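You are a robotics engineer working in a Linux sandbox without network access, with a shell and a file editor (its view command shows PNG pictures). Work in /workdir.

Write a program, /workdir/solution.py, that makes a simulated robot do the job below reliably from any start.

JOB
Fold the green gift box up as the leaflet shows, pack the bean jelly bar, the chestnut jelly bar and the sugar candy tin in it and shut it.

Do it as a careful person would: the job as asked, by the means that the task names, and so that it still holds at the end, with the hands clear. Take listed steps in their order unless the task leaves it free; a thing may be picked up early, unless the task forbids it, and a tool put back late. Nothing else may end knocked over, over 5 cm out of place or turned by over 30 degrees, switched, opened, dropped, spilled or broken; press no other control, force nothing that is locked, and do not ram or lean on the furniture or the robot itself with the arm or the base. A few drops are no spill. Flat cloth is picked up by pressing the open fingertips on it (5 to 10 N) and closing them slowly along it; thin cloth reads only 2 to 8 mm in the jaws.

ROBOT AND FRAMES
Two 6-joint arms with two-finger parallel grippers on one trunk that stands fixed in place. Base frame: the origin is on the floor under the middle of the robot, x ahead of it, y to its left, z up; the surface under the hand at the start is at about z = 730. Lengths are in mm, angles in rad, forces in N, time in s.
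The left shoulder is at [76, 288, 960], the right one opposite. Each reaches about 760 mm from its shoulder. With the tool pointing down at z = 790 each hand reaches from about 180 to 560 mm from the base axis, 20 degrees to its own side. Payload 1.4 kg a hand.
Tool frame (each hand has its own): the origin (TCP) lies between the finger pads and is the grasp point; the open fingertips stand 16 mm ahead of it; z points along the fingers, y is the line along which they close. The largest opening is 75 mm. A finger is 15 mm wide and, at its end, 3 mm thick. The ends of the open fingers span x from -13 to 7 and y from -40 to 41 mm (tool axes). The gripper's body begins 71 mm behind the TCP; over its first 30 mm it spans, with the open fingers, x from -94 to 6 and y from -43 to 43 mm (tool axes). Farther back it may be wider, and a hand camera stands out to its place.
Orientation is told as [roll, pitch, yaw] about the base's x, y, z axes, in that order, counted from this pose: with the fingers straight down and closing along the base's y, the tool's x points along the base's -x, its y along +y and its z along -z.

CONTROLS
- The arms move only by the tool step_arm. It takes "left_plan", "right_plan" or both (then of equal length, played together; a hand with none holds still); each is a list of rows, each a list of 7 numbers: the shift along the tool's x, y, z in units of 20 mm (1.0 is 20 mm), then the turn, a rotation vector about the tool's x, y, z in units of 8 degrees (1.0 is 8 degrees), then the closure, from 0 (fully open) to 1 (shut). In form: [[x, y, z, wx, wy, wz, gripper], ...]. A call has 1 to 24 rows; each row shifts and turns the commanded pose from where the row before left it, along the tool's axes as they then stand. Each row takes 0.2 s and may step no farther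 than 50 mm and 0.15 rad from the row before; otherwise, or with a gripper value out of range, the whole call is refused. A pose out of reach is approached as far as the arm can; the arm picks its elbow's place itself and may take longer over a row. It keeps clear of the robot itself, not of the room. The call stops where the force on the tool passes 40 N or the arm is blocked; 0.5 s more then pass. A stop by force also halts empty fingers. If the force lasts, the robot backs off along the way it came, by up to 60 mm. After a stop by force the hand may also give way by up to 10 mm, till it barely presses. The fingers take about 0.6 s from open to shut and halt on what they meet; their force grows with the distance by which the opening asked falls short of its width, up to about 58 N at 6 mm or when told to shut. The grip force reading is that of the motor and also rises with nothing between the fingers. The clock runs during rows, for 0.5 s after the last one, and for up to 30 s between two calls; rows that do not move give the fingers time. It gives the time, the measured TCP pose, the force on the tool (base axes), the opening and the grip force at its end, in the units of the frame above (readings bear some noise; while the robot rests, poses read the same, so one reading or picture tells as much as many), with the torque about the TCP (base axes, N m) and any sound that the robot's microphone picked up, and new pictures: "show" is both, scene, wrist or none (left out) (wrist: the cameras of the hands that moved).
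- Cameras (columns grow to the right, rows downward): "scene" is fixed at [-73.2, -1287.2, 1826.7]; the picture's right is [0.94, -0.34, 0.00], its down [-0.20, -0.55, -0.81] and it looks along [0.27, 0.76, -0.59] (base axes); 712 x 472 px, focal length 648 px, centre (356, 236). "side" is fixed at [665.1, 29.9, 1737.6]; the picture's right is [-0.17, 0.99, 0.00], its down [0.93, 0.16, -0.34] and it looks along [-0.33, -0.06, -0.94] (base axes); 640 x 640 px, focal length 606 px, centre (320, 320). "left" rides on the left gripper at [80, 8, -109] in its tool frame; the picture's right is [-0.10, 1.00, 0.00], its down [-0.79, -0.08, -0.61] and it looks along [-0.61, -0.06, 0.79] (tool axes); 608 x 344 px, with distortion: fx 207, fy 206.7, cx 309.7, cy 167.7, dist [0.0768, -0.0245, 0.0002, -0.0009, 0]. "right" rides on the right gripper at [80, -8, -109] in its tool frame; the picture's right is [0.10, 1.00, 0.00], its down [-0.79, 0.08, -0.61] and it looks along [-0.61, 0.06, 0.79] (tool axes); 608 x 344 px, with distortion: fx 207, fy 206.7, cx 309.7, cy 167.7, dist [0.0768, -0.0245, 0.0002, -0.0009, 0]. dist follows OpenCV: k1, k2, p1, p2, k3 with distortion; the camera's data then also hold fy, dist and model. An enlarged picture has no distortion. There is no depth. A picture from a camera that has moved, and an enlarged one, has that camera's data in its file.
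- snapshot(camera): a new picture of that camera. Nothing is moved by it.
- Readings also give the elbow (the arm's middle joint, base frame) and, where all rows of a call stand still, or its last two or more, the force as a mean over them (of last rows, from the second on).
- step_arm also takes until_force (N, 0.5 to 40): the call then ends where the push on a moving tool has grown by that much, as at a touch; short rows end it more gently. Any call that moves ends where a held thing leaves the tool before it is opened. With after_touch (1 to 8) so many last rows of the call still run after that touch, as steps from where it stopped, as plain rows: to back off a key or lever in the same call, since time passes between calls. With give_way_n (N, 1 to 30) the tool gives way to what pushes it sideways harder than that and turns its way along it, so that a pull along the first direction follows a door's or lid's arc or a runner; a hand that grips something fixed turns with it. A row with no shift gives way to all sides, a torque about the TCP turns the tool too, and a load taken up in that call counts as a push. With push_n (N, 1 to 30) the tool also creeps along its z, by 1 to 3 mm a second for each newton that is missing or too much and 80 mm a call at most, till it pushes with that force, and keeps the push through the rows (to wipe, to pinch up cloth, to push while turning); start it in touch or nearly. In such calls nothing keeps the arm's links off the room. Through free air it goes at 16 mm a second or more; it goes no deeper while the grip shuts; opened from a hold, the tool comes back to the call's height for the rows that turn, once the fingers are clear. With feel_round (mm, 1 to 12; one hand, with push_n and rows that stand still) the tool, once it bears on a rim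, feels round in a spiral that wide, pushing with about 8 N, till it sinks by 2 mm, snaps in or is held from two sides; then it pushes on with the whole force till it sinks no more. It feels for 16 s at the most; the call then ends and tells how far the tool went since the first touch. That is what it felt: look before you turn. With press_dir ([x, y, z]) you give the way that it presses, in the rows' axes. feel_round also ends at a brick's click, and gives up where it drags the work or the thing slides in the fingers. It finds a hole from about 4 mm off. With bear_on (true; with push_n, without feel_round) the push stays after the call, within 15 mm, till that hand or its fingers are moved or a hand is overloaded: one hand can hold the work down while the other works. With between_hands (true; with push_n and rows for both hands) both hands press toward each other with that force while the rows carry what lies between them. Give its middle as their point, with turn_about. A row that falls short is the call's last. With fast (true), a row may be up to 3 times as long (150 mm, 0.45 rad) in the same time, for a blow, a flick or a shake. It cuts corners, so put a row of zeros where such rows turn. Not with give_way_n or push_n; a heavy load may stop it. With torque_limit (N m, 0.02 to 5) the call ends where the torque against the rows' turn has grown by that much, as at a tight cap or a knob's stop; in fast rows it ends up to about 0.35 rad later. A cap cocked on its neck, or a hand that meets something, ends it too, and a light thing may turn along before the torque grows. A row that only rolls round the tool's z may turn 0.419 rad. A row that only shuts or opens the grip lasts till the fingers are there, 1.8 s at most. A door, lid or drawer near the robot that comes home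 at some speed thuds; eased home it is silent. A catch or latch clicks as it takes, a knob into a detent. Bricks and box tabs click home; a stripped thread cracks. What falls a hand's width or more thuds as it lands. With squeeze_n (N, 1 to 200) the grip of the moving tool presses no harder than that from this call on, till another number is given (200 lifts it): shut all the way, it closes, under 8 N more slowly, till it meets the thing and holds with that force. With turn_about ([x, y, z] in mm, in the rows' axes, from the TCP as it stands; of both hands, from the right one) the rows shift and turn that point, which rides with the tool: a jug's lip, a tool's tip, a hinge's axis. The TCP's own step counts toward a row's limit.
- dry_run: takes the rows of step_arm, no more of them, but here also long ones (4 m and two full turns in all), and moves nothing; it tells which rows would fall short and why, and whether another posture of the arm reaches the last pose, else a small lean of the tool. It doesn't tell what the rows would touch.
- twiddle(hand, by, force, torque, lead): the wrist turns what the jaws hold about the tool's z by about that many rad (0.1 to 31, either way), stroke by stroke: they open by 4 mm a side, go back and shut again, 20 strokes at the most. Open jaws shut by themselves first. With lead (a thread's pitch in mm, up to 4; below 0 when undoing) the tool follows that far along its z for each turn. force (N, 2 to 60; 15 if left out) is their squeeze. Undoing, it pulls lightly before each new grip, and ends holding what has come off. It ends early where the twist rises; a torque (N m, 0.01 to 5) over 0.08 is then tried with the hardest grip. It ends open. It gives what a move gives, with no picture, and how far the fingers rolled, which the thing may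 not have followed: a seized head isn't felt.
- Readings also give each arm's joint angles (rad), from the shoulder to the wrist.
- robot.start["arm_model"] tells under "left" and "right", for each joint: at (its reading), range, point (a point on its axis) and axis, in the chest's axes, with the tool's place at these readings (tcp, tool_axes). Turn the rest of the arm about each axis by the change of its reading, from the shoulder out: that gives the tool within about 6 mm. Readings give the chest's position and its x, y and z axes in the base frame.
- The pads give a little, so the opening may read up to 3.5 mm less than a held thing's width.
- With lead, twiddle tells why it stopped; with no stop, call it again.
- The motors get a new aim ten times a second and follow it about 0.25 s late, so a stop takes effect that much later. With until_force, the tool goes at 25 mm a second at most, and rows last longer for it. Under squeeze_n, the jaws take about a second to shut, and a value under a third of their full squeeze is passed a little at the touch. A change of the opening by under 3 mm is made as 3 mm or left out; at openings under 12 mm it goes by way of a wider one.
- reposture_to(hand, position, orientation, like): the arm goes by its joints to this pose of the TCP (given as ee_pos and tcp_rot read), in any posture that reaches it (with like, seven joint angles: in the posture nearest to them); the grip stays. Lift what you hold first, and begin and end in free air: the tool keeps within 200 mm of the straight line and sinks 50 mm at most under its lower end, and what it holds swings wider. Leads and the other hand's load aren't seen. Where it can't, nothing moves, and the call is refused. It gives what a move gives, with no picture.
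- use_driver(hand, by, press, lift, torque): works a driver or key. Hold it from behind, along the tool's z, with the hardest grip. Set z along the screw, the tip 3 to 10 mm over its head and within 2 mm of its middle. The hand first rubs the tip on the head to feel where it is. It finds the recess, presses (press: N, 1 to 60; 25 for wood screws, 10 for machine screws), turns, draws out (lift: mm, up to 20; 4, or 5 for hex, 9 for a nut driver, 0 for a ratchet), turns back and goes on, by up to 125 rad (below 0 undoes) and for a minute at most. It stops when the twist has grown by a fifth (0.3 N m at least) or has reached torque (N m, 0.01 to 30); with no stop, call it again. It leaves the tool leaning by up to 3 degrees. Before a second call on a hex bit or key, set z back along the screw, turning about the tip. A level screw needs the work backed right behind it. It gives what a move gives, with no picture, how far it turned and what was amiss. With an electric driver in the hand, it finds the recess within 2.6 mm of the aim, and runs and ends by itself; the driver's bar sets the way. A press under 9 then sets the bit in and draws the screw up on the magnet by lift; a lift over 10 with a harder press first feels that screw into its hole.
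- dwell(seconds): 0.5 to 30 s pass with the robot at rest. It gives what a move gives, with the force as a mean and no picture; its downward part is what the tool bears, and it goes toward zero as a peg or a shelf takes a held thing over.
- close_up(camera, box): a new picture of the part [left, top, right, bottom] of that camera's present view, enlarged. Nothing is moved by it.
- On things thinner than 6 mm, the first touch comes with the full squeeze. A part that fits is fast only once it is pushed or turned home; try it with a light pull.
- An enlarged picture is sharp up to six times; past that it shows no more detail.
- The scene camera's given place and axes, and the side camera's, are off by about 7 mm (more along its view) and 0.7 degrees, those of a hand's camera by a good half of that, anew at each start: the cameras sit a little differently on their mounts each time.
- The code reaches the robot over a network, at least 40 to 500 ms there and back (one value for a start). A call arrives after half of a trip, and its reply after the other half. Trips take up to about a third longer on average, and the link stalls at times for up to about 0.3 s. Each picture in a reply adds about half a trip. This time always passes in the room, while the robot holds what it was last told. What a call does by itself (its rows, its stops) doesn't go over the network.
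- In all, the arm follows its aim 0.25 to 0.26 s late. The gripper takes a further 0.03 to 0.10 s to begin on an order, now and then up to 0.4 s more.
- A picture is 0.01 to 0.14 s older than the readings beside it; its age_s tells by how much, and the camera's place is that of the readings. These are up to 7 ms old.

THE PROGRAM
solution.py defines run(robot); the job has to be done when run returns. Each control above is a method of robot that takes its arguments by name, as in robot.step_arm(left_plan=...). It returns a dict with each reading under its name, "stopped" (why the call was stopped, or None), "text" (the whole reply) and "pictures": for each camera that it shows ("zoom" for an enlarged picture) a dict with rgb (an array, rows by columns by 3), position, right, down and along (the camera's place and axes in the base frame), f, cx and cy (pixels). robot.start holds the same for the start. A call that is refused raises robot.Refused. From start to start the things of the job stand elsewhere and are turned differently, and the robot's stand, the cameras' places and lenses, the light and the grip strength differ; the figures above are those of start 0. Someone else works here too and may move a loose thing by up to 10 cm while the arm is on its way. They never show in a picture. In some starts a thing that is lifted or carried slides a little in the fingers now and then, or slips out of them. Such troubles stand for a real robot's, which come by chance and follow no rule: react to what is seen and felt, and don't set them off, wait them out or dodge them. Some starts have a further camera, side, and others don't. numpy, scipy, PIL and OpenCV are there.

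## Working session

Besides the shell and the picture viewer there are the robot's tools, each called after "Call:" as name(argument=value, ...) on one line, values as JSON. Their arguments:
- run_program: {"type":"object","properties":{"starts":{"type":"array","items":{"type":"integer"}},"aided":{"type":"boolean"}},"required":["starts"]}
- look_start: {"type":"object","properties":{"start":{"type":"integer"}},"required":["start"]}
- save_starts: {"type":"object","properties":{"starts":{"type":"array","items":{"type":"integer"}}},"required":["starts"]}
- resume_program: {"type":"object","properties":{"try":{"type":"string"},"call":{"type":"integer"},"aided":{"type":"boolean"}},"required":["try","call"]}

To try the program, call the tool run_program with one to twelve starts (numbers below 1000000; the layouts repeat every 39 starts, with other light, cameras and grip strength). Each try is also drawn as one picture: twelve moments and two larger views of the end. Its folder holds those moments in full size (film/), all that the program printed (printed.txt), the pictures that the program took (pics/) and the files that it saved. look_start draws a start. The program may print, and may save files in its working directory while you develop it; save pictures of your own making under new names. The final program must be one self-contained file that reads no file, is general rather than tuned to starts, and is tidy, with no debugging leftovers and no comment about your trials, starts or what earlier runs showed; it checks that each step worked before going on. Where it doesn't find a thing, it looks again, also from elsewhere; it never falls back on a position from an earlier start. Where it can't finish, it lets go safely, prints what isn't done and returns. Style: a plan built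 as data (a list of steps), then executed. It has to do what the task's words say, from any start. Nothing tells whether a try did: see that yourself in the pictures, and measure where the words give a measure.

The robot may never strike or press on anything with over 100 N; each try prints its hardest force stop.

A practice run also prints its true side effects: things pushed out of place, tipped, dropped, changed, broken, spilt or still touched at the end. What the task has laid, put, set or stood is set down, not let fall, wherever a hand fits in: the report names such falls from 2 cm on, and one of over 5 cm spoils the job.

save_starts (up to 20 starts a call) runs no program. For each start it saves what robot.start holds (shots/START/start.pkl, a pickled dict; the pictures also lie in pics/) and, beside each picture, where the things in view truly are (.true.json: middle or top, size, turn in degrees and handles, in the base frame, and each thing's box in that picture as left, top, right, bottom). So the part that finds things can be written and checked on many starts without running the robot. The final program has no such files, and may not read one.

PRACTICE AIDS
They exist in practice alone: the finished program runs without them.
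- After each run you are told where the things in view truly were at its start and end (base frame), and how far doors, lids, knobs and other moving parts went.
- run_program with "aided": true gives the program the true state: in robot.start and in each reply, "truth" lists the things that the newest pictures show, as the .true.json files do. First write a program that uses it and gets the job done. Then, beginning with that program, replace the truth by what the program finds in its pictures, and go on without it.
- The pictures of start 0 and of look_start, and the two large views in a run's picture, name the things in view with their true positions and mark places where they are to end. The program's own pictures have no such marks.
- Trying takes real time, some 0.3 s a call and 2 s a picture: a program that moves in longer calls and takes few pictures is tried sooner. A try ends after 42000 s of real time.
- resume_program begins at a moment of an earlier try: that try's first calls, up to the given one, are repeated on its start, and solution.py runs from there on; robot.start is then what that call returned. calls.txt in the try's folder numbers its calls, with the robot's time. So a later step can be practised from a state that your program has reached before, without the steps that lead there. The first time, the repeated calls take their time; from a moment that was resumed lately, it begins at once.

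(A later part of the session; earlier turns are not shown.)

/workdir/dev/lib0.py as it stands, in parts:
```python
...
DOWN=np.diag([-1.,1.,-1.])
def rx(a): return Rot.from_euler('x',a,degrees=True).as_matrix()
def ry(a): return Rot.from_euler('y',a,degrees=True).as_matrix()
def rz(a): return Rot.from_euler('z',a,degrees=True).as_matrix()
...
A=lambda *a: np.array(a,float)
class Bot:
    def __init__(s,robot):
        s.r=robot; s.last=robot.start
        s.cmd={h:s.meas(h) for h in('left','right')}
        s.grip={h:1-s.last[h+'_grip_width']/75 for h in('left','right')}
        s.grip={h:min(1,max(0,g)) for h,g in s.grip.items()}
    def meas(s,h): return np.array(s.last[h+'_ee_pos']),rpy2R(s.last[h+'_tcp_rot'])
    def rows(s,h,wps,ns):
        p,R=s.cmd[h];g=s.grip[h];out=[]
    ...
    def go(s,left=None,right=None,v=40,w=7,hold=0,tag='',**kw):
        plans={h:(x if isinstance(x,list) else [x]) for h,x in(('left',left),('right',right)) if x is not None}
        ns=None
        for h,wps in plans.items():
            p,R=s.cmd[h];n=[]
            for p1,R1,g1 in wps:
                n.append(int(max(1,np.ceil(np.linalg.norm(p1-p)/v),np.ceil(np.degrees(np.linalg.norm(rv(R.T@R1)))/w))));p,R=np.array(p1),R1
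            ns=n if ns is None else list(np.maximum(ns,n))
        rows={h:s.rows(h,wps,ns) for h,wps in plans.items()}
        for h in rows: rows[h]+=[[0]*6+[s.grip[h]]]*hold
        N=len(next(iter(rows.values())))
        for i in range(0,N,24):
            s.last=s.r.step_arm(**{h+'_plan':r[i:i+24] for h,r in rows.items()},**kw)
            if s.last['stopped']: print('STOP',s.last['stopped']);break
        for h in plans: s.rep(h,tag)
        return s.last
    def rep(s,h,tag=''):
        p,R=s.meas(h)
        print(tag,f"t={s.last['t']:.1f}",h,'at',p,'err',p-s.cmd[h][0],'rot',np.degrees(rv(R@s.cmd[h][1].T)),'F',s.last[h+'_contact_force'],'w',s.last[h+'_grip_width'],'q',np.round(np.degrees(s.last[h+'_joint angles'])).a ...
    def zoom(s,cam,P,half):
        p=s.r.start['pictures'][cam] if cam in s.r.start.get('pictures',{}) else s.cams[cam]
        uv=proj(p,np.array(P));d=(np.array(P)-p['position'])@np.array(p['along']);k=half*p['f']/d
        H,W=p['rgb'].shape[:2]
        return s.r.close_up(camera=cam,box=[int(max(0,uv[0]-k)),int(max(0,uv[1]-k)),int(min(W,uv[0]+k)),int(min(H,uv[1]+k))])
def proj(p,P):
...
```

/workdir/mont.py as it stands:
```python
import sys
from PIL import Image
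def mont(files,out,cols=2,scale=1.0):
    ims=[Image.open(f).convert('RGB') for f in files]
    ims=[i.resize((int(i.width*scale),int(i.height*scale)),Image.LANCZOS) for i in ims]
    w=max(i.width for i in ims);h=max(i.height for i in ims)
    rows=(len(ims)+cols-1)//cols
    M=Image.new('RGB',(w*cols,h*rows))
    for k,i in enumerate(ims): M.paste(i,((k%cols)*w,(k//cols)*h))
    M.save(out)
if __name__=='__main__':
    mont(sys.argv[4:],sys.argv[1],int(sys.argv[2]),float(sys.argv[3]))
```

View /workdir/tmp/a.png

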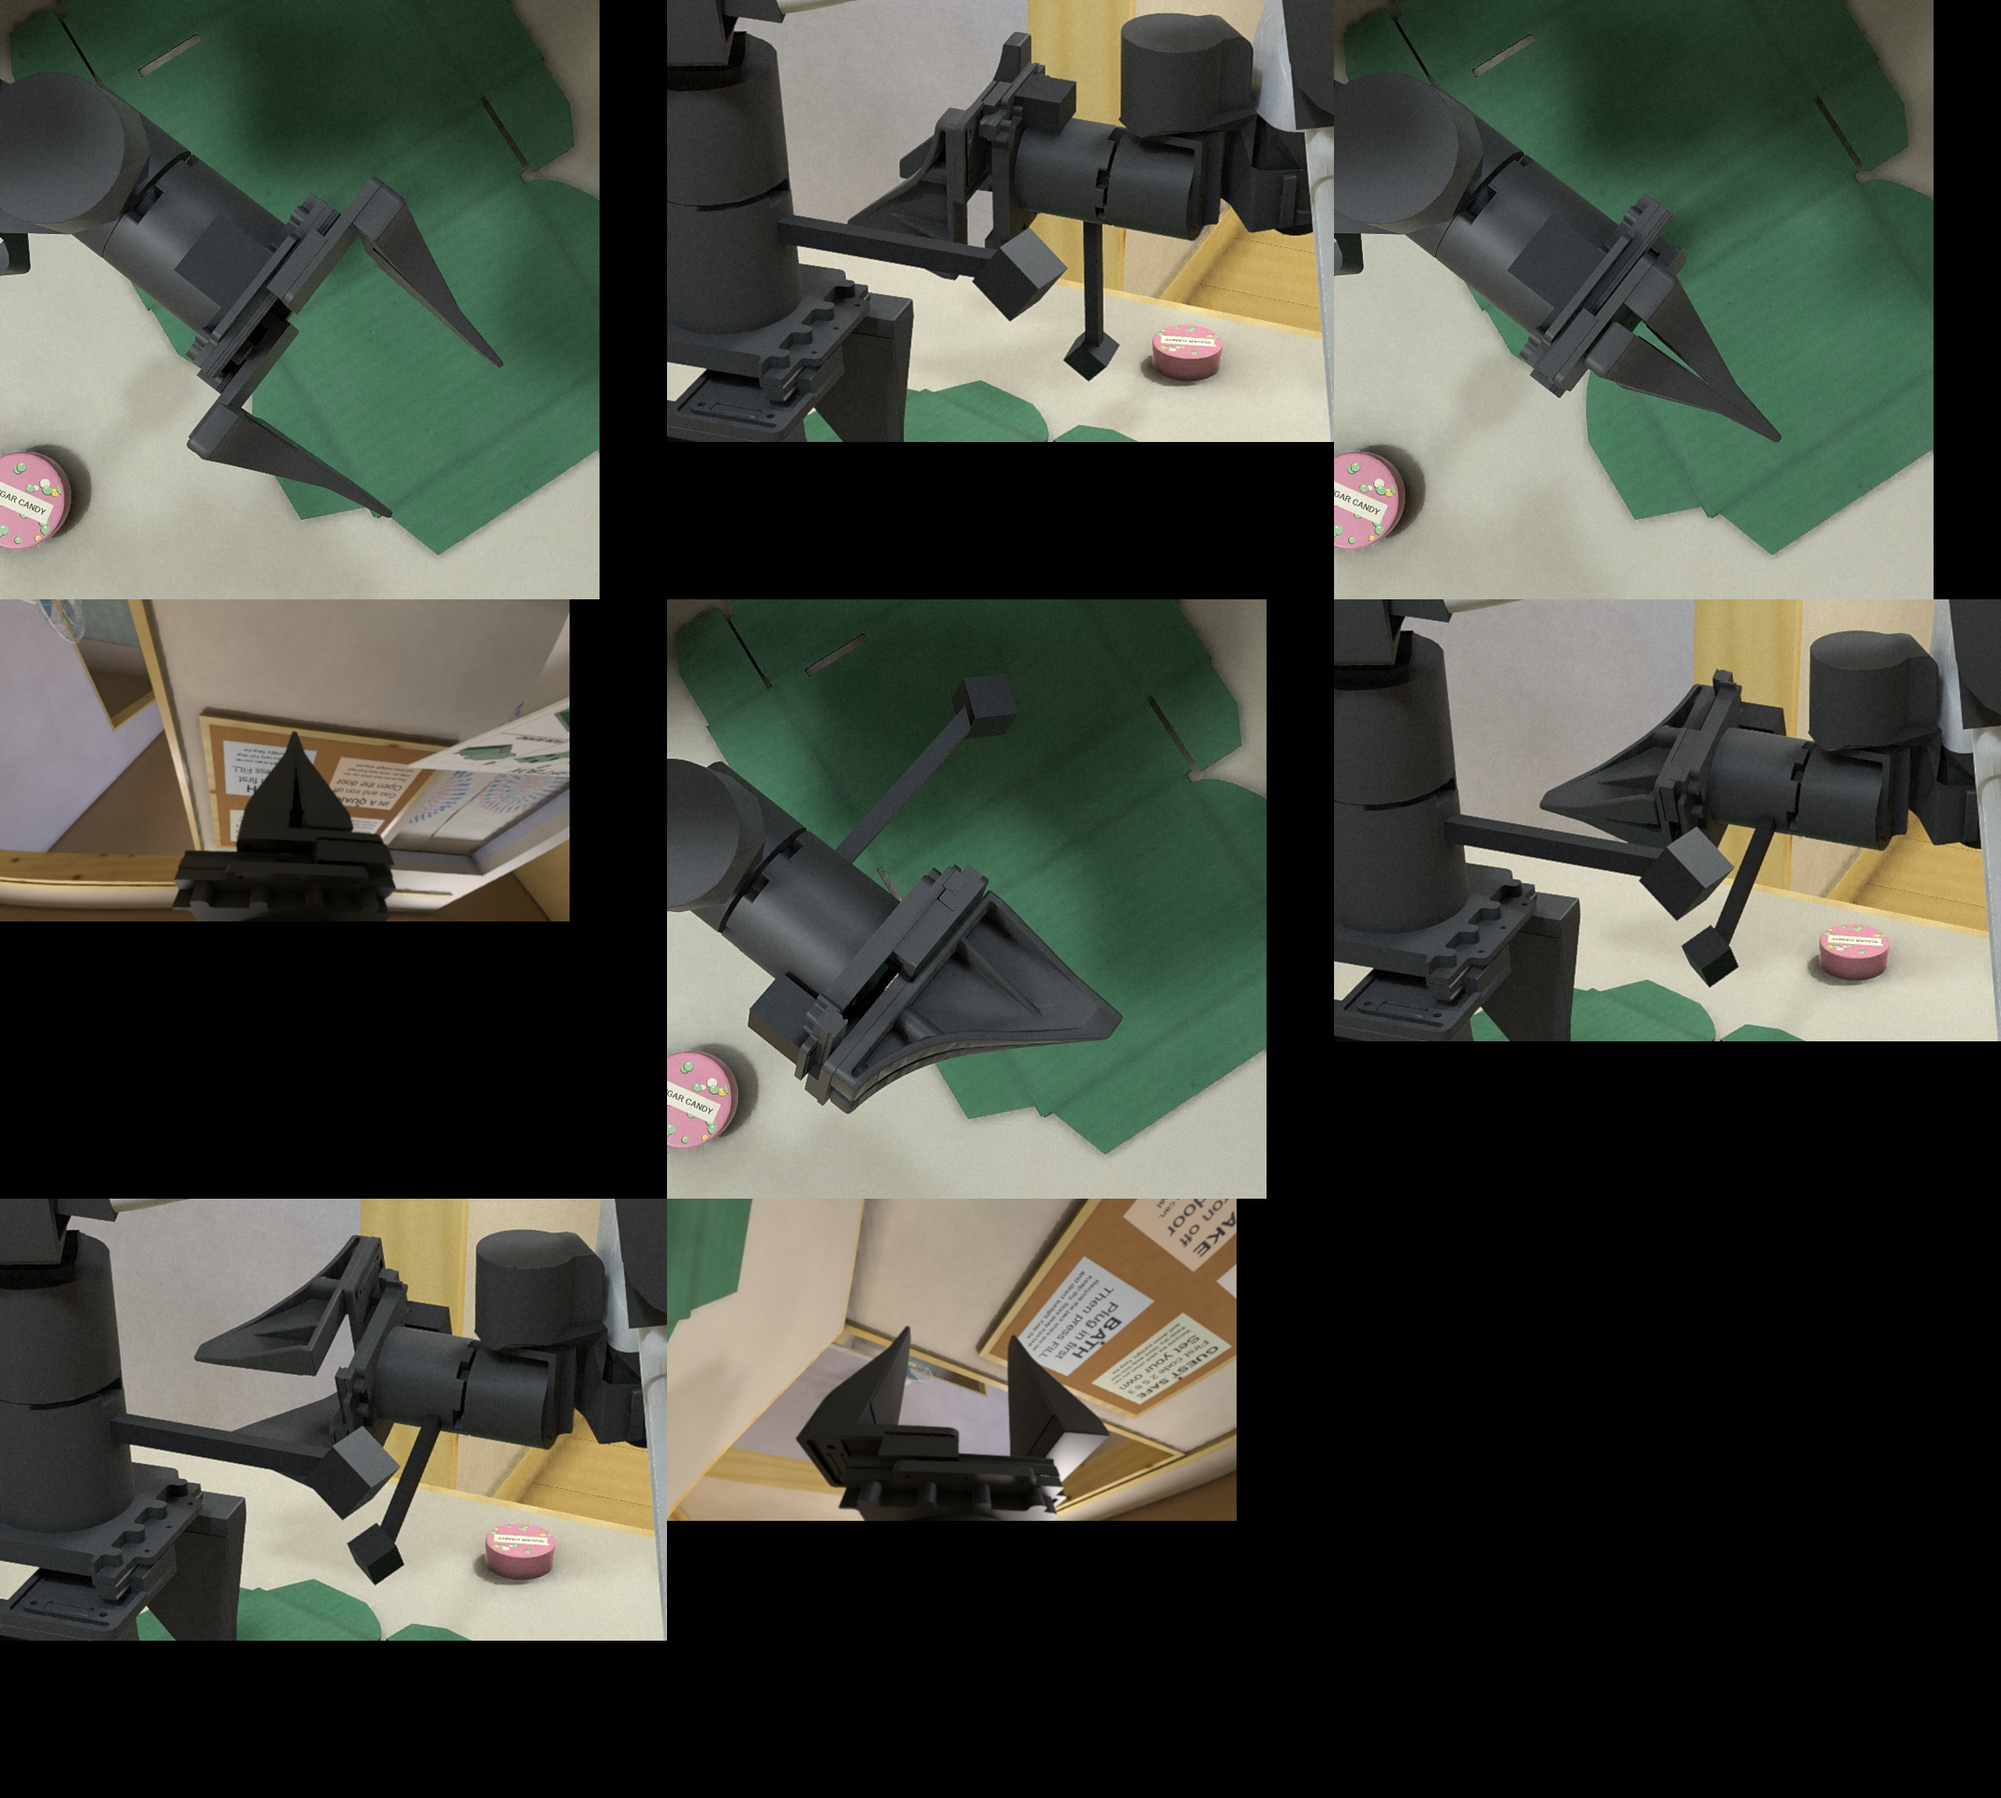

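```bash
cd /workdir; cat > tmp/g.py <<'E'
exec(open('dev/lib0.py').read())
def load(f):
    p=json.load(open(f+'.json'));p['rgb']=cv2.imread(f+'.png');return p
def rect(p,o,a,b,ra,rb,s,gain=1.8,step=10):
    Aa,Bb=np.meshgrid(np.arange(ra[0],ra[1],1/s),np.arange(rb[0],rb[1],1/s))
    uv=proj(p,o+Aa[...,None]*a+Bb[...,None]*b).astype(np.float32)
    im=cv2.convertScaleAbs(cv2.remap(p['rgb'],uv[...,0],uv[...,1],cv2.INTER_CUBIC),alpha=gain)
    for i in range(ra[0],ra[1],step):
        for j in range(rb[0],rb[1],step):
            cv2.circle(im,(int((i-ra[0])*s),int((j-rb[0])*s)),2 if i%50==0 and j%50==0 else 1,(0,0,255) if i==0 or j==0 else (0,255,255),-1)
    return im
if __name__=='__main__':
    R=rx(72.5)@ry(-90)@DOWN
    a=rect(load('runs/003_start16/pics/014_zoom'),A(481.4,-48.7,902.3),R[:,2],R[:,0],(-160,40),(-120,110),3.5)
    R=ry(-90)@DOWN
    b=rect(load('runs/003_start16/pics/011_zoom'),A(481,-49,899)-R[:,0]*10,R[:,2],R[:,1],(-160,40),(-50,50),3.5)
    c=rect(load('runs/003_start16/pics/007_zoom'),A(481,-49,899)-R[:,0]*10,R[:,2],R[:,1],(-160,40),(-70,60),3.5)
    cv2.imwrite('tmp/a.png',np.hstack([a,np.vstack([b,c])]))
E
python3 tmp/g.py; cat runs/003_start16/pics/014_zoom.json; python3 -c "import numba" ; python3 -c "import matplotlib"; python3 -c "import cv2,scipy,numpy;print(cv2.__version__,scipy.__version__,numpy.__version__)"
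```

```text
{"position": [504.8, -7.6, 1763.0], "right": [0.7799, 0.6259, 0.0], "down": [0.614, -0.765, -0.1943], "along": [-0.1216, 0.1515, -0.9809], "f": 2086.7, "cx": 549.0, "cy": -42.4, "age_s": 0.054}4.12.0 1.16.1 2.3.5Traceback (most recent call last):
  File "<string>", line 1, in <module>
    import numba
ModuleNotFoundError: No module named 'numba'
Traceback (most recent call last):
  File "<string>", line 1, in <module>
    import matplotlib
ModuleNotFoundError: No module named 'matplotlib'
```

View /workdir/tmp/a.png

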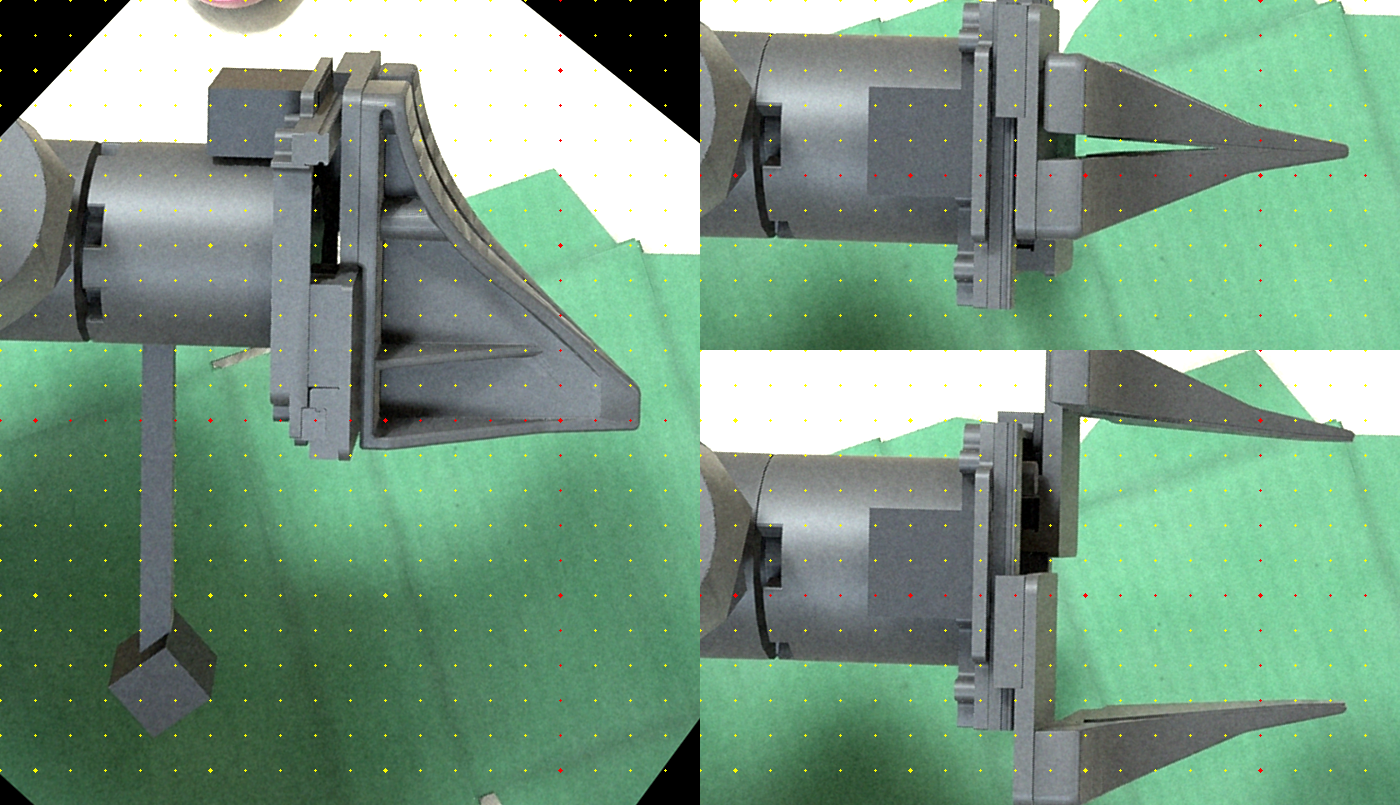

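```bash
cd /workdir; cat >> dev/lib0.py <<'E'
SHORT={'left side':'LS','right side':'RS','left front ear':'LFE','right front ear':'RFE','left back ear':'LBE','right back ear':'RBE','front wall':'FW','wall top':'WT','inner wall':'IW','back wall':'BW','lid':'LID','lid flap':'FLAP','left lid wing':'LW','right lid wing':'RW'}
def truth(rep,pr=True):
    T={t['name']:t for t in rep.get('truth') or []}
    b=T.get('green gift box')
    if pr: print('   TRUE',b and (b['centre'],b['yaw'],b['tilt']),{SHORT[n[15:]]:t['now'] for n,t in T.items() if 'now' in t and abs(t['now'])>0.5})
    return T
def tip(P,R,g=1,off=(1,0,16)): return (np.array(P,float)-R@np.array(off,float),R,g)
E
cat > dev/e2.py <<'E'
def run(robot):
    b=Bot(robot);T=truth(robot.start);bx=T['green gift box'];B=rz(bx['yaw']+90);o=A(*bx['centre'][:2],730)
    W=lambda u,v,z:o+B@A(u,v,z)
    RL=B@rx(-15)@DOWN;RR=B@rx(20)@DOWN
    b.go(left=tip(W(0,30,25),RL),right=tip(W(0,-140,25),RR),hold=2)
    for z in(10,5,0,-5,-10):
        b.go(left=tip(W(0,30,z),RL),right=tip(W(0,-140,z),RR),hold=2)
    b.go(left=tip(W(0,30,-15),RL),right=tip(W(0,-140,-2),RR),hold=2)
    for v in(-130,-122,-114):
        b.go(right=tip(W(0,v,-2),RR),v=5,hold=2)
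    truth(robot.close_up(camera='right',box=[200,80,400,193]))
    for a in(15,30,60,90):
        r=32
        b.go(right=tip(W(0,-81.5-r*np.cos(np.radians(a)),min(20,r*np.sin(np.radians(a)))),RR),v=4,hold=2,tag=a)
        truth(robot.close_up(camera='right',box=[200,80,400,193]))
    b.go(right=tip(W(0,-150,20),RR),v=15,hold=2)
    truth(b.zoom('side',W(0,-80,0),130))
    robot.dwell(seconds=10)
    truth(b.zoom('side',W(0,-80,0),130))
E
cat dev/lib0.py dev/e2.py > solution.py
cat > v.sh <<'E'
#!/bin/bash
# v.sh cols scale [run]  -> montage of the program's pictures of the latest run
d=${3:-$(ls -d runs/* | tail -1)}
python3 mont.py tmp/a.png $1 $2 $(ls $d/pics/*.png | grep -v /000_)
E
chmod +x v.sh
```

```text
(no output)
```

Call:
run_program(starts=[16], aided=true)

```text
start 16: the program ran to its end; ended at 35 s after 23 calls; force stops 0; side effects: sweets box is still touched; picture: runs/004_start16/film.png
truly, at the start (base frame, mm): green gift box middle [322.0, 27.0, 731.0], turned -109.0 degrees; bean jelly bar middle [241.0, 302.0, 739.0], turned 149.0 degrees; green gift box inside top [324.0, 26.0, 733.0], turned -109.0 degrees; chestnut jelly bar middle [401.0, 359.0, 739.0], turned -171.0 degrees; sugar candy tin middle [350.0, -218.0, 739.0], turned 16.0 degrees; green gift box right side middle [290.0, -70.0, 731.0], turned to 0.0 degrees (shut 90.0, open 0.0); green gift box right front ear middle [213.0, -44.0, 731.0], turned to -0.0 degrees (shut 90.0, open 0.0); green gift box front wall middle [247.0, 52.0, 731.0], turned to -0.0 degrees (shut 90.0, open 0.0); green gift box right back ear middle [365.0, -95.0, 731.0], turned to 0.0 degrees (shut 90.0, open 0.0); green gift box wall top middle [224.0, 60.0, 731.0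], turned to -0.0 degrees (shut 90.0, open 0.0); green gift box left front ear middle [278.0, 149.0, 731.0], turned to -0.0 degrees (shut 90.0, open 0.0); green gift box inner wall middle [202.0, 67.0, 731.0], turned to 0.0 degrees (shut 90.0, open 0.0); green gift box back wall middle [398.0, 1.0, 731.0], turned to -0.0 degrees (shut 90.0, open 0.0); green gift box left side middle [355.0, 123.0, 731.0], turned to 0.0 degrees (shut 90.0, open 0.0); green gift box right lid wing middle [441.0, -111.0, 731.0], turned to 0.0 degrees (shut 90.0, open 0.0); green gift box lid middle [469.0, -23.0, 731.0], turned to -0.0 degrees (shut 90.0, open 0.0)
truly, at the end (base frame, mm): green gift box middle [322.0, 26.0, 731.0], turned -109.0 degrees; bean jelly bar middle [241.0, 302.0, 739.0], turned 149.0 degrees; green gift box inside top [324.0, 26.0, 733.0], turned -109.0 degrees; chestnut jelly bar middle [401.0, 359.0, 739.0], turned -171.0 degrees; sugar candy tin middle [350.0, -218.0, 739.0], turned 16.0 degrees; green gift box left side middle [355.0, 123.0, 731.0], turned to 0.0 degrees (shut 90.0, open 0.0); green gift box right side middle [289.0, -71.0, 732.0], turned to 0.0 degrees (shut 90.0, open 0.0); green gift box back wall middle [398.0, 1.0, 731.0], turned to 0.0 degrees (shut 90.0, open 0.0); green gift box left back ear middle [430.0, 97.0, 731.0], turned to 0.0 degrees (shut 90.0, open 0.0); green gift box front wall middle [247.0, 52.0, 732.0], turned to -0.0 degrees (shut 90.0, open 0.0); green gift box left front ear middle [278.0, 149.0, 732.0], turned to -0.0 degrees (shut 90.0, open 0.0); green gift box right front ear middle [213.0, -44.0, 732.0], turned to -0.0 degrees (shut 90.0, open 0.0); green gift box right back ear middle [364.0, -96.0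, 731.0], turned to 0.0 degrees (shut 90.0, open 0.0); green gift box wall top middle [224.0, 60.0, 732.0], turned to -0.0 degrees (shut 90.0, open 0.0); green gift box inner wall middle [202.0, 67.0, 732.0], turned to -0.0 degrees (shut 90.0, open 0.0); green gift box lid middle [468.0, -23.0, 732.0], turned to -0.0 degrees (shut 90.0, open 0.0)
truly, parts that move: green gift box right side turns from 90 (shut) to 0 (open) degrees: 0 at the start, 0 to 0 on the way, 0 at the end; green gift box right front ear turns from 90 (shut) to 0 (open) degrees: -0 at the start, -0 to -0 on the way, -0 at the end; green gift box front wall turns from 90 (shut) to 0 (open) degrees: -0 at the start, -0 to -0 on the way, -0 at the end; green gift box right back ear turns from 90 (shut) to 0 (open) degrees: 0 at the start, 0 to 0 on the way, 0 at the end; green gift box wall top turns from 90 (shut) to 0 (open) degrees: -0 at the start, -0 to -0 on the way, -0 at the end; green gift box left front ear turns from 90 (shut) to 0 (open) degrees: -0 at the start, -0 to -0 on the way, -0 at the end; green gift box inner wall turns from 90 (shut) to 0 (open) degrees: 0 at the start, 0 to 0 on the way, -0 at the end; green gift box back wall turns from 90 (shut) to 0 (open) degrees: -0 at the start, -0 to -0 on the way, 0 at the end
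0, 141, 0, 76, 47]
 t=5.9 left at [335.8  58.5 750.2] err [ 1.7 -0.5  4.7] rot [ 0.3 -0.4  0.1] F [-1.5, -0.9, 1.6] w 0.0 q [33, 43, 0, 102, 31, 76, 15]
 t=5.9 right at [ 276.3 -110.7  752.1] err [0.7 0.2 7.1] rot [-0.2 -0.2  0.2] F [0.3, 0.6, 0.2] w 0.0 q [27, 24, 0, 141, 0, 76, 47]
 t=6.8 left at [336.1  58.9 749.5] err [ 2.  -0.1  9. ] rot [ 0.3 -0.3  0.2] F [-2.8, 1.9, 5.9] w 0.0 q [33, 43, 0, 102, 31, 76, 15]
 t=6.8 right at [ 276.3 -110.7  752.1] err [ 0.7  0.2 12.1] rot [-0.2 -0.2  0.2] F [-0.3, 0.8, 0.8] w 0.0 q [27, 24, 0, 141, 0, 76, 47]
 t=7.6 left at [335.4  58.1 748.9] err [ 1.3 -0.9 13.4] rot [ 0.1 -0.1  0.1] F [-1.3, 2.2, 6.8] w 0.0 q [33, 43, 0, 102, 31, 76, 15]
 t=7.6 right at [ 276.2 -110.8  750.8] err [ 0.6  0.1 15.8] rot [-0.2 -0.2  0.2] F [-0.6, -0.1, 0.9] w 0.0 q [27, 24, 0, 141, 0, 76, 47]
 t=8.8 left at [335.2  57.8 748.4] err [ 1.1 -1.2 17.9] rot [ 0.1 -0.   0.1] F [-2.3, 2.5, 10.0] w 0.0 q [33, 44, 0, 102, 31, 76, 15]
 t=8.8 right at [ 274.6 -111.8  756.8] err [-1.  -0.9 13.8] rot [-0.4  0.1  0.2] F [0.3, 0.6, -1.1] w 0.0 q [27, 23, 0, 141, 2, 76, 47]
 t=10.5 right at [ 279.1 -101.9  759.3] err [ 0.3 -0.5 16.3] rot [ 0.1 -0.1  0.3] F [-1.4, -0.5, 0.8] w 0.0 q [28, 23, 0, 139, 3, 76, 49]
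 t=11.9 right at [281.4 -93.2 759.9] err [-0.   0.7 16.9] rot [ 0.2 -0.2  0.4] F [-0.2, -1.0, 0.8] w 0.0 q [30, 24, 0, 138, 3, 77, 50]
 t=13.3 right at [284.3 -85.4 759.8] err [ 0.3  0.9 16.8] rot [ 0.2 -0.2  0.4] F [-0.9, -0.3, 0.2] w 0.0 q [30, 25, 0, 136, 3, 77, 51]
   TRUE ([322.0, 26.0, 731.0], -109.0, 0) {}
15 t=15.2 right at [281.9 -84.7 767.6] err [-2.7  0.1 14.3] rot [-0.   0.4  0.4] F [-0.9, -0.3, -1.0] w 0.0 q [31, 23, 0, 136, 6, 77, 51]
   TRUE ([322.0, 26.0, 731.0], -109.0, 0) {}
30 t=17.0 right at [283.9 -81.8 773.5] err [-1.7 -0.  12.5] rot [0.  0.4 0.4] F [-0.4, 0.3, -0.6] w 0.0 q [31, 23, 0, 135, 8, 77, 52]
   TRUE ([322.0, 26.0, 731.0], -109.0, 0) {}
60 t=19.0 right at [288.5 -70.5 780. ] err [-0.9  0.2 15. ] rot [ 0.2 -0.1  0.4] F [-0.2, -0.7, 0.1] w 0.0 q [33, 22, 0, 133, 9, 78, 53]
   TRUE ([322.0, 26.0, 731.0], -109.0, 0) {}
90 t=21.2 right at [294.5 -56.2 781.2] err [-0.1 -0.6 16.2] rot [ 0.2 -0.1  0.2] F [-0.4, 0.2, 0.0] w 0.0 q [34, 24, 0, 130, 10, 78, 55]
   TRUE ([322.0, 26.0, 731.0], -109.0, 0) {}
 t=23.4 right at [ 271.7 -120.5  779. ] err [-0.6 -0.2 14. ] rot [-0.3  0.2  0.2] F [0.5, 1.1, -0.7] w 0.0 q [25, 17, 0, 141, 8, 76, 46]
   TRUE ([322.0, 26.0, 731.0], -109.0, 0) {}
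   TRUE ([322.0, 26.0, 731.0], -109.0, 0) {}
```

```bash
cd /workdir; cut -d q -f1 $(ls -d runs/* | tail -1)/printed.txt; ./v.sh 4 0.6
```

```text
   TRUE ([322.0, 27.0, 731.0], -109.0, 0) {}
 t=2.6 left at [334.4  58.8 772. ] err [ 0.3 -0.2  1.5] rot [ 0.3 -0.3  0.1] F [-1.7, 0.7, 0.8] w 0.0 
 t=2.6 right at [ 275.5 -110.2  770.5] err [-0.1  0.7  0.5] rot [-0.1 -0.4  0.4] F [-0.3, 0.2, 0.5] w 0.0 
 t=3.9 left at [335.2  58.2 756.6] err [ 1.1 -0.8  1.1] rot [ 0.3 -0.3  0.1] F [0.5, -0.5, 0.4] w 0.0 
 t=3.9 right at [ 275.7 -109.9  757.4] err [0.1 1.  2.4] rot [-0.2 -0.2  0.4] F [0.0, 0.1, 0.4] w 0.0 
 t=5.1 left at [335.4  58.2 752.9] err [ 1.3 -0.8  2.4] rot [ 0.3 -0.4 -0. ] F [0.5, 0.3, 0.4] w 0.0 
 t=5.1 right at [ 276.3 -110.7  752.2] err [0.7 0.2 2.2] rot [-0.2 -0.2  0.2] F [0.4, 0.3, -0.2] w 0.0 
 t=5.9 left at [335.8  58.5 750.2] err [ 1.7 -0.5  4.7] rot [ 0.3 -0.4  0.1] F [-1.5, -0.9, 1.6] w 0.0 
 t=5.9 right at [ 276.3 -110.7  752.1] err [0.7 0.2 7.1] rot [-0.2 -0.2  0.2] F [0.3, 0.6, 0.2] w 0.0 
 t=6.8 left at [336.1  58.9 749.5] err [ 2.  -0.1  9. ] rot [ 0.3 -0.3  0.2] F [-2.8, 1.9, 5.9] w 0.0 
 t=6.8 right at [ 276.3 -110.7  752.1] err [ 0.7  0.2 12.1] rot [-0.2 -0.2  0.2] F [-0.3, 0.8, 0.8] w 0.0 
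 t=7.6 left at [335.4  58.1 748.9] err [ 1.3 -0.9 13.4] rot [ 0.1 -0.1  0.1] F [-1.3, 2.2, 6.8] w 0.0 
 t=7.6 right at [ 276.2 -110.8  750.8] err [ 0.6  0.1 15.8] rot [-0.2 -0.2  0.2] F [-0.6, -0.1, 0.9] w 0.0 
 t=8.8 left at [335.2  57.8 748.4] err [ 1.1 -1.2 17.9] rot [ 0.1 -0.   0.1] F [-2.3, 2.5, 10.0] w 0.0 
 t=8.8 right at [ 274.6 -111.8  756.8] err [-1.  -0.9 13.8] rot [-0.4  0.1  0.2] F [0.3, 0.6, -1.1] w 0.0 
 t=10.5 right at [ 279.1 -101.9  759.3] err [ 0.3 -0.5 16.3] rot [ 0.1 -0.1  0.3] F [-1.4, -0.5, 0.8] w 0.0 
 t=11.9 right at [281.4 -93.2 759.9] err [-0.   0.7 16.9] rot [ 0.2 -0.2  0.4] F [-0.2, -1.0, 0.8] w 0.0 
 t=13.3 right at [284.3 -85.4 759.8] err [ 0.3  0.9 16.8] rot [ 0.2 -0.2  0.4] F [-0.9, -0.3, 0.2] w 0.0 
   TRUE ([322.0, 26.0, 731.0], -109.0, 0) {}
15 t=15.2 right at [281.9 -84.7 767.6] err [-2.7  0.1 14.3] rot [-0.   0.4  0.4] F [-0.9, -0.3, -1.0] w 0.0 
   TRUE ([322.0, 26.0, 731.0], -109.0, 0) {}
30 t=17.0 right at [283.9 -81.8 773.5] err [-1.7 -0.  12.5] rot [0.  0.4 0.4] F [-0.4, 0.3, -0.6] w 0.0 
   TRUE ([322.0, 26.0, 731.0], -109.0, 0) {}
60 t=19.0 right at [288.5 -70.5 780. ] err [-0.9  0.2 15. ] rot [ 0.2 -0.1  0.4] F [-0.2, -0.7, 0.1] w 0.0 
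   TRUE ([322.0, 26.0, 731.0], -109.0, 0) {}
90 t=21.2 right at [294.5 -56.2 781.2] err [-0.1 -0.6 16.2] rot [ 0.2 -0.1  0.2] F [-0.4, 0.2, 0.0] w 0.0 
   TRUE ([322.0, 26.0, 731.0], -109.0, 0) {}
 t=23.4 right at [ 271.7 -120.5  779. ] err [-0.6 -0.2 14. ] rot [-0.3  0.2  0.2] F [0.5, 1.1, -0.7] w 0.0 
   TRUE ([322.0, 26.0, 731.0], -109.0, 0) {}
   TRUE ([322.0, 26.0, 731.0], -109.0, 0) {}
```

View /workdir/tmp/a.png

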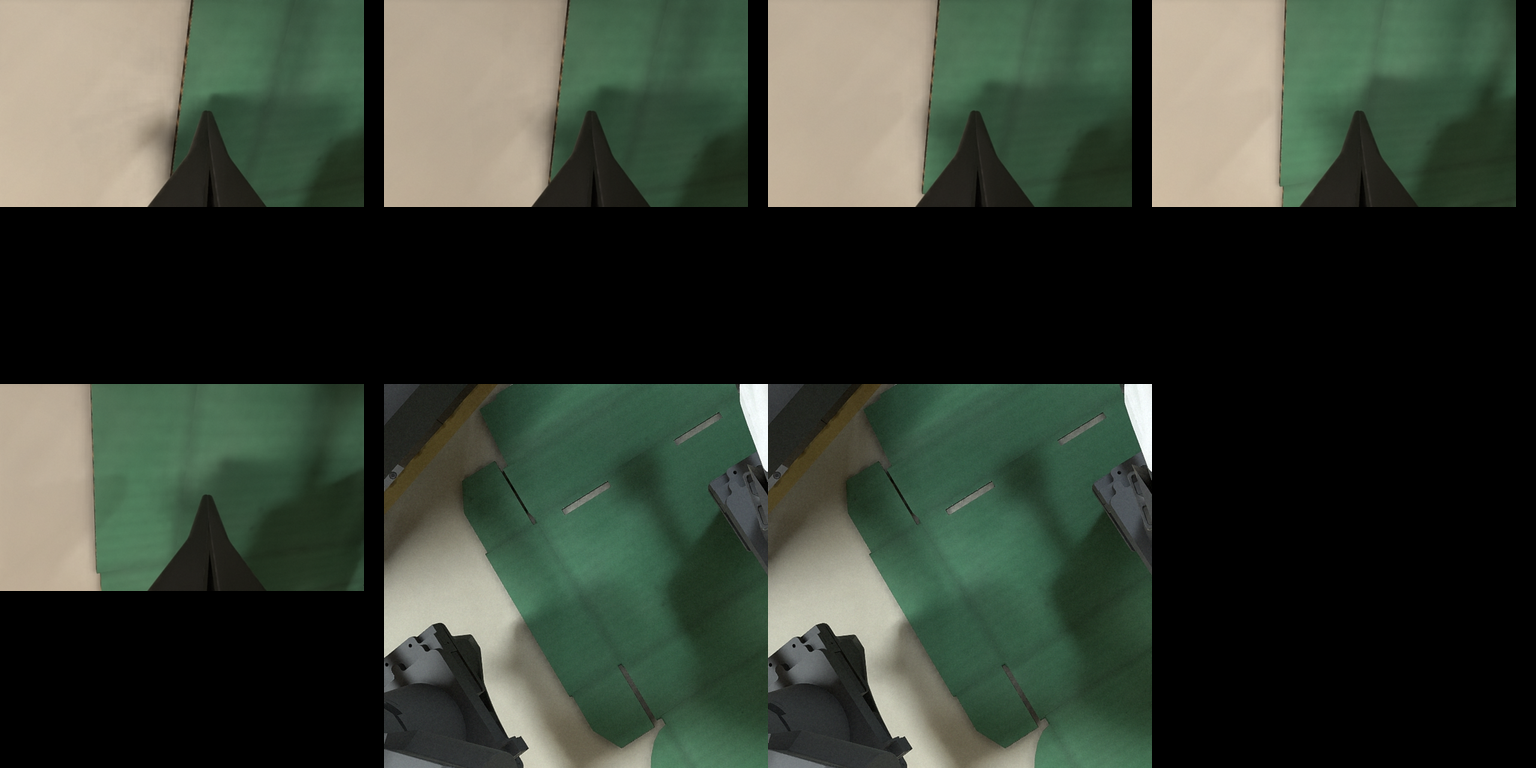

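```bash
cd /workdir; python3 - <<'E'
s=open('dev/lib0.py').read()
s=s.replace("class Bot:","""_log=open('log.txt','w') if __name__!='__main__' else None
_print=print
def print(*a):
    _print(*a,file=_log,flush=True)
STD=('t:','left_','right_','left joints','right joints','chest')
def odd(r):
    for l in r['text'].split('\\n'):
        if not l.startswith(STD): print('   !!',l[:330])
class Bot:""")
s=s.replace("            if s.last['stopped']:","            odd(s.last)\n            if s.last['stopped']:")
s=s.replace(""",'w',s.last[h+'_grip_width'],'q',np.round(np.degrees(s.last[h+'_joint angles'])).astype(int).tolist())""",")")
open('dev/lib0.py','w').write(s)
E
cat dev/lib0.py dev/e2.py > solution.py; cat > l.sh <<'E'
#!/bin/bash
cat $(ls -d runs/* | tail -1)/log.txt
E
chmod +x l.sh; head -c 600 runs/004_start16/calls.txt
```

```text
1 2.6 s step_arm
2 3.9 s step_arm
3 5.1 s step_arm
4 5.9 s step_arm
5 6.8 s step_arm
6 7.6 s step_arm
7 8.8 s step_arm
8 10.5 s step_arm
9 11.9 s step_arm
10 13.3 s step_arm
11 13.5 s close_up
12 15.2 s step_arm
13 15.3 s close_up
14 17.0 s step_arm
15 17.1 s close_up
16 19.0 s step_arm
17 19.1 s close_up
18 21.2 s step_arm
19 21.4 s close_up
20 23.4 s step_arm
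21 23.6 s close_up
22 34.3 s dwell
23 34.4 s close_up
```

Call:
run_program(starts=[16], aided=true)

```text
start 16: the program ran to its end; ended at 35 s after 23 calls; force stops 0; side effects: sweets box is still touched; picture: runs/005_start16/film.png
truly, at the start (base frame, mm): green gift box middle [322.0, 27.0, 731.0], turned -109.0 degrees; bean jelly bar middle [241.0, 302.0, 739.0], turned 149.0 degrees; green gift box inside top [324.0, 26.0, 733.0], turned -109.0 degrees; chestnut jelly bar middle [401.0, 359.0, 739.0], turned -171.0 degrees; sugar candy tin middle [350.0, -218.0, 739.0], turned 16.0 degrees; green gift box right side middle [290.0, -70.0, 731.0], turned to 0.0 degrees (shut 90.0, open 0.0); green gift box right front ear middle [213.0, -44.0, 731.0], turned to -0.0 degrees (shut 90.0, open 0.0); green gift box front wall middle [247.0, 52.0, 731.0], turned to -0.0 degrees (shut 90.0, open 0.0); green gift box right back ear middle [365.0, -95.0, 731.0], turned to 0.0 degrees (shut 90.0, open 0.0); green gift box wall top middle [224.0, 60.0, 731.0], turned to -0.0 degrees (shut 90.0, open 0.0); green gift box left front ear middle [278.0, 149.0, 731.0], turned to -0.0 degrees (shut 90.0, open 0.0); green gift box inner wall middle [202.0, 67.0, 731.0], turned to 0.0 degrees (shut 90.0, open 0.0); green gift box back wall middle [398.0, 1.0, 731.0], turned to -0.0 degrees (shut 90.0, open 0.0); green gift box left side middle [355.0, 123.0, 731.0], turned to 0.0 degrees (shut 90.0, open 0.0); green gift box right lid wing middle [441.0, -111.0, 731.0], turned to 0.0 degrees (shut 90.0, open 0.0); green gift box lid middle [469.0, -23.0, 731.0], turned to -0.0 degrees (shut 90.0, open 0.0)
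truly, at the end (base frame, mm): green gift box middle [322.0, 26.0, 731.0], turned -109.0 degrees; bean jelly bar middle [241.0, 302.0, 739.0], turned 149.0 degrees; green gift box inside top [324.0, 26.0, 733.0], turned -109.0 degrees; chestnut jelly bar middle [401.0, 359.0, 739.0], turned -171.0 degrees; sugar candy tin middle [350.0, -218.0, 739.0], turned 16.0 degrees; green gift box left side middle [355.0, 123.0, 731.0], turned to 0.0 degrees (shut 90.0, open 0.0); green gift box right side middle [289.0, -71.0, 732.0], turned to 0.0 degrees (shut 90.0, open 0.0); green gift box back wall middle [398.0, 1.0, 731.0], turned to 0.0 degrees (shut 90.0, open 0.0); green gift box left back ear middle [430.0, 97.0, 731.0], turned to 0.0 degrees (shut 90.0, open 0.0); green gift box front wall middle [247.0, 52.0, 732.0], turned to -0.0 degrees (shut 90.0, open 0.0); green gift box left front ear middle [278.0, 149.0, 732.0], turned to -0.0 degrees (shut 90.0, open 0.0); green gift box right front ear middle [212.0, -44.0, 732.0], turned to -0.0 degrees (shut 90.0, open 0.0); green gift box right back ear middle [364.0, -96.0, 731.0], turned to 0.0 degrees (shut 90.0, open 0.0); green gift box wall top middle [224.0, 60.0, 732.0], turned to -0.0 degrees (shut 90.0, open 0.0); green gift box inner wall middle [202.0, 67.0, 732.0], turned to -0.0 degrees (shut 90.0, open 0.0); green gift box lid middle [468.0, -23.0, 732.0], turned to -0.0 degrees (shut 90.0, open 0.0)
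truly, parts that move: green gift box right side turns from 90 (shut) to 0 (open) degrees: 0 at the start, 0 to 0 on the way, 0 at the end; green gift box right front ear turns from 90 (shut) to 0 (open) degrees: -0 at the start, -0 to -0 on the way, -0 at the end; green gift box front wall turns from 90 (shut) to 0 (open) degrees: -0 at the start, -0 to -0 on the way, -0 at the end; green gift box right back ear turns from 90 (shut) to 0 (open) degrees: 0 at the start, 0 to 0 on the way, 0 at the end; green gift box wall top turns from 90 (shut) to 0 (open) degrees: -0 at the start, -0 to -0 on the way, -0 at the end; green gift box left front ear turns from 90 (shut) to 0 (open) degrees: -0 at the start, -0 to -0 on the way, -0 at the end; green gift box inner wall turns from 90 (shut) to 0 (open) degrees: 0 at the start, 0 to 0 on the way, -0 at the end; green gift box back wall turns from 90 (shut) to 0 (open) degrees: -0 at the start, -0 to -0 on the way, 0 at the end
```

```bash
cd /workdir; ./l.sh | grep '!!'
```

```text
   !! right hand out of reach, approached as far as the arm can: row 1 (row 1: the arm would meet the robot's body; short by 5.0 mm and 0.0 rad)
   !! right hand out of reach, approached as far as the arm can: row 1 (row 1: the arm would meet the robot's body; short by 6.0 mm and 0.0 rad)
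   !! right hand out of reach, approached as far as the arm can: row 1 (row 1: the arm would meet the robot's body; short by 4.0 mm and 0.0 rad)
```

Call:
run_program(starts=[17], aided=true)

```text
start 17: the program ran to its end; ended at 38 s after 23 calls; force stops 0; side effects: sweets box is still touched; picture: runs/006_start17/film.png
truly, at the start (base frame, mm): green gift box middle [393.0, 41.0, 731.0], turned -78.0 degrees; bean jelly bar middle [400.0, 340.0, 739.0], turned -83.0 degrees; green gift box inside top [394.0, 41.0, 733.0], turned -78.0 degrees; chestnut jelly bar middle [511.0, 240.0, 739.0], turned -125.0 degrees; sugar candy tin middle [324.0, -154.0, 739.0], turned -108.0 degrees; green gift box inner wall middle [268.0, 15.0, 731.0], turned to -0.0 degrees (shut 90.0, open 0.0); green gift box wall top middle [291.0, 20.0, 731.0], turned to -0.0 degrees (shut 90.0, open 0.0); green gift box front wall middle [315.0, 25.0, 731.0], turned to -0.0 degrees (shut 90.0, open 0.0); green gift box right front ear middle [333.0, -75.0, 731.0], turned to -0.0 degrees (shut 90.0, open 0.0); green gift box left side middle [372.0, 141.0, 731.0], turned to 0.0 degrees (shut 90.0, open 0.0); green gift box left back ear middle [450.0, 157.0, 731.0], turned to 0.0 degrees (shut 90.0, open 0.0); green gift box left front ear middle [293.0, 124.0, 731.0], turned to -0.0 degrees (shut 90.0, open 0.0); green gift box right side middle [413.0, -59.0, 731.0], turned to 0.0 degrees (shut 90.0, open 0.0); green gift box left lid wing middle [528.0, 162.0, 731.0], turned to 0.0 degrees (shut 90.0, open 0.0); green gift box back wall middle [471.0, 57.0, 731.0], turned to -0.0 degrees (shut 90.0, open 0.0); green gift box right back ear middle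 [491.0, -43.0, 731.0], turned to 0.0 degrees (shut 90.0, open 0.0)
truly, at the end (base frame, mm): green gift box middle [393.0, 40.0, 731.0], turned -79.0 degrees; bean jelly bar middle [400.0, 340.0, 739.0], turned -83.0 degrees; green gift box inside top [394.0, 41.0, 733.0], turned -79.0 degrees; chestnut jelly bar middle [511.0, 240.0, 739.0], turned -125.0 degrees; sugar candy tin middle [324.0, -154.0, 739.0], turned -108.0 degrees; green gift box left side middle [372.0, 140.0, 731.0], turned to 0.0 degrees (shut 90.0, open 0.0); green gift box right side middle [413.0, -60.0, 732.0], turned to -0.0 degrees (shut 90.0, open 0.0); green gift box left back ear middle [450.0, 156.0, 731.0], turned to 0.0 degrees (shut 90.0, open 0.0); green gift box back wall middle [471.0, 56.0, 731.0], turned to 0.0 degrees (shut 90.0, open 0.0); green gift box right back ear middle [490.0, -44.0, 732.0], turned to 0.0 degrees (shut 90.0, open 0.0); green gift box right front ear middle [333.0, -76.0, 732.0], turned to 0.0 degrees (shut 90.0, open 0.0); green gift box left front ear middle [293.0, 124.0, 732.0], turned to -0.0 degrees (shut 90.0, open 0.0); green gift box front wall middle [315.0, 25.0, 732.0], turned to -0.0 degrees (shut 90.0, open 0.0); green gift box wall top middle [291.0, 20.0, 732.0], turned to -0.0 degrees (shut 90.0, open 0.0); green gift box inner wall middle [268.0, 15.0, 732.0], turned to -0.0 degrees (shut 90.0, open 0.0); green gift box left lid wing middle [528.0, 162.0, 731.0], turned to 0.0 degrees (shut 90.0, open 0.0)
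truly, parts that move: green gift box inner wall turns from 90 (shut) to 0 (open) degrees: -0 at the start, -0 to -0 on the way, -0 at the end; green gift box wall top turns from 90 (shut) to 0 (open) degrees: -0 at the start, -0 to -0 on the way, -0 at the end; green gift box front wall turns from 90 (shut) to 0 (open) degrees: -0 at the start, -0 to -0 on the way, -0 at the end; green gift box right front ear turns from 90 (shut) to 0 (open) degrees: -0 at the start, -0 to -0 on the way, 0 at the end; green gift box left side turns from 90 (shut) to 0 (open) degrees: 0 at the start, 0 to 0 on the way, 0 at the end; green gift box left back ear turns from 90 (shut) to 0 (open) degrees: 0 at the start, 0 to 0 on the way, 0 at the end; green gift box left front ear turns from 90 (shut) to 0 (open) degrees: -0 at the start, -0 to -0 on the way, -0 at the end; green gift box right side turns from 90 (shut) to 0 (open) degrees: 0 at the start, 0 to 0 on the way, -0 at the end
```

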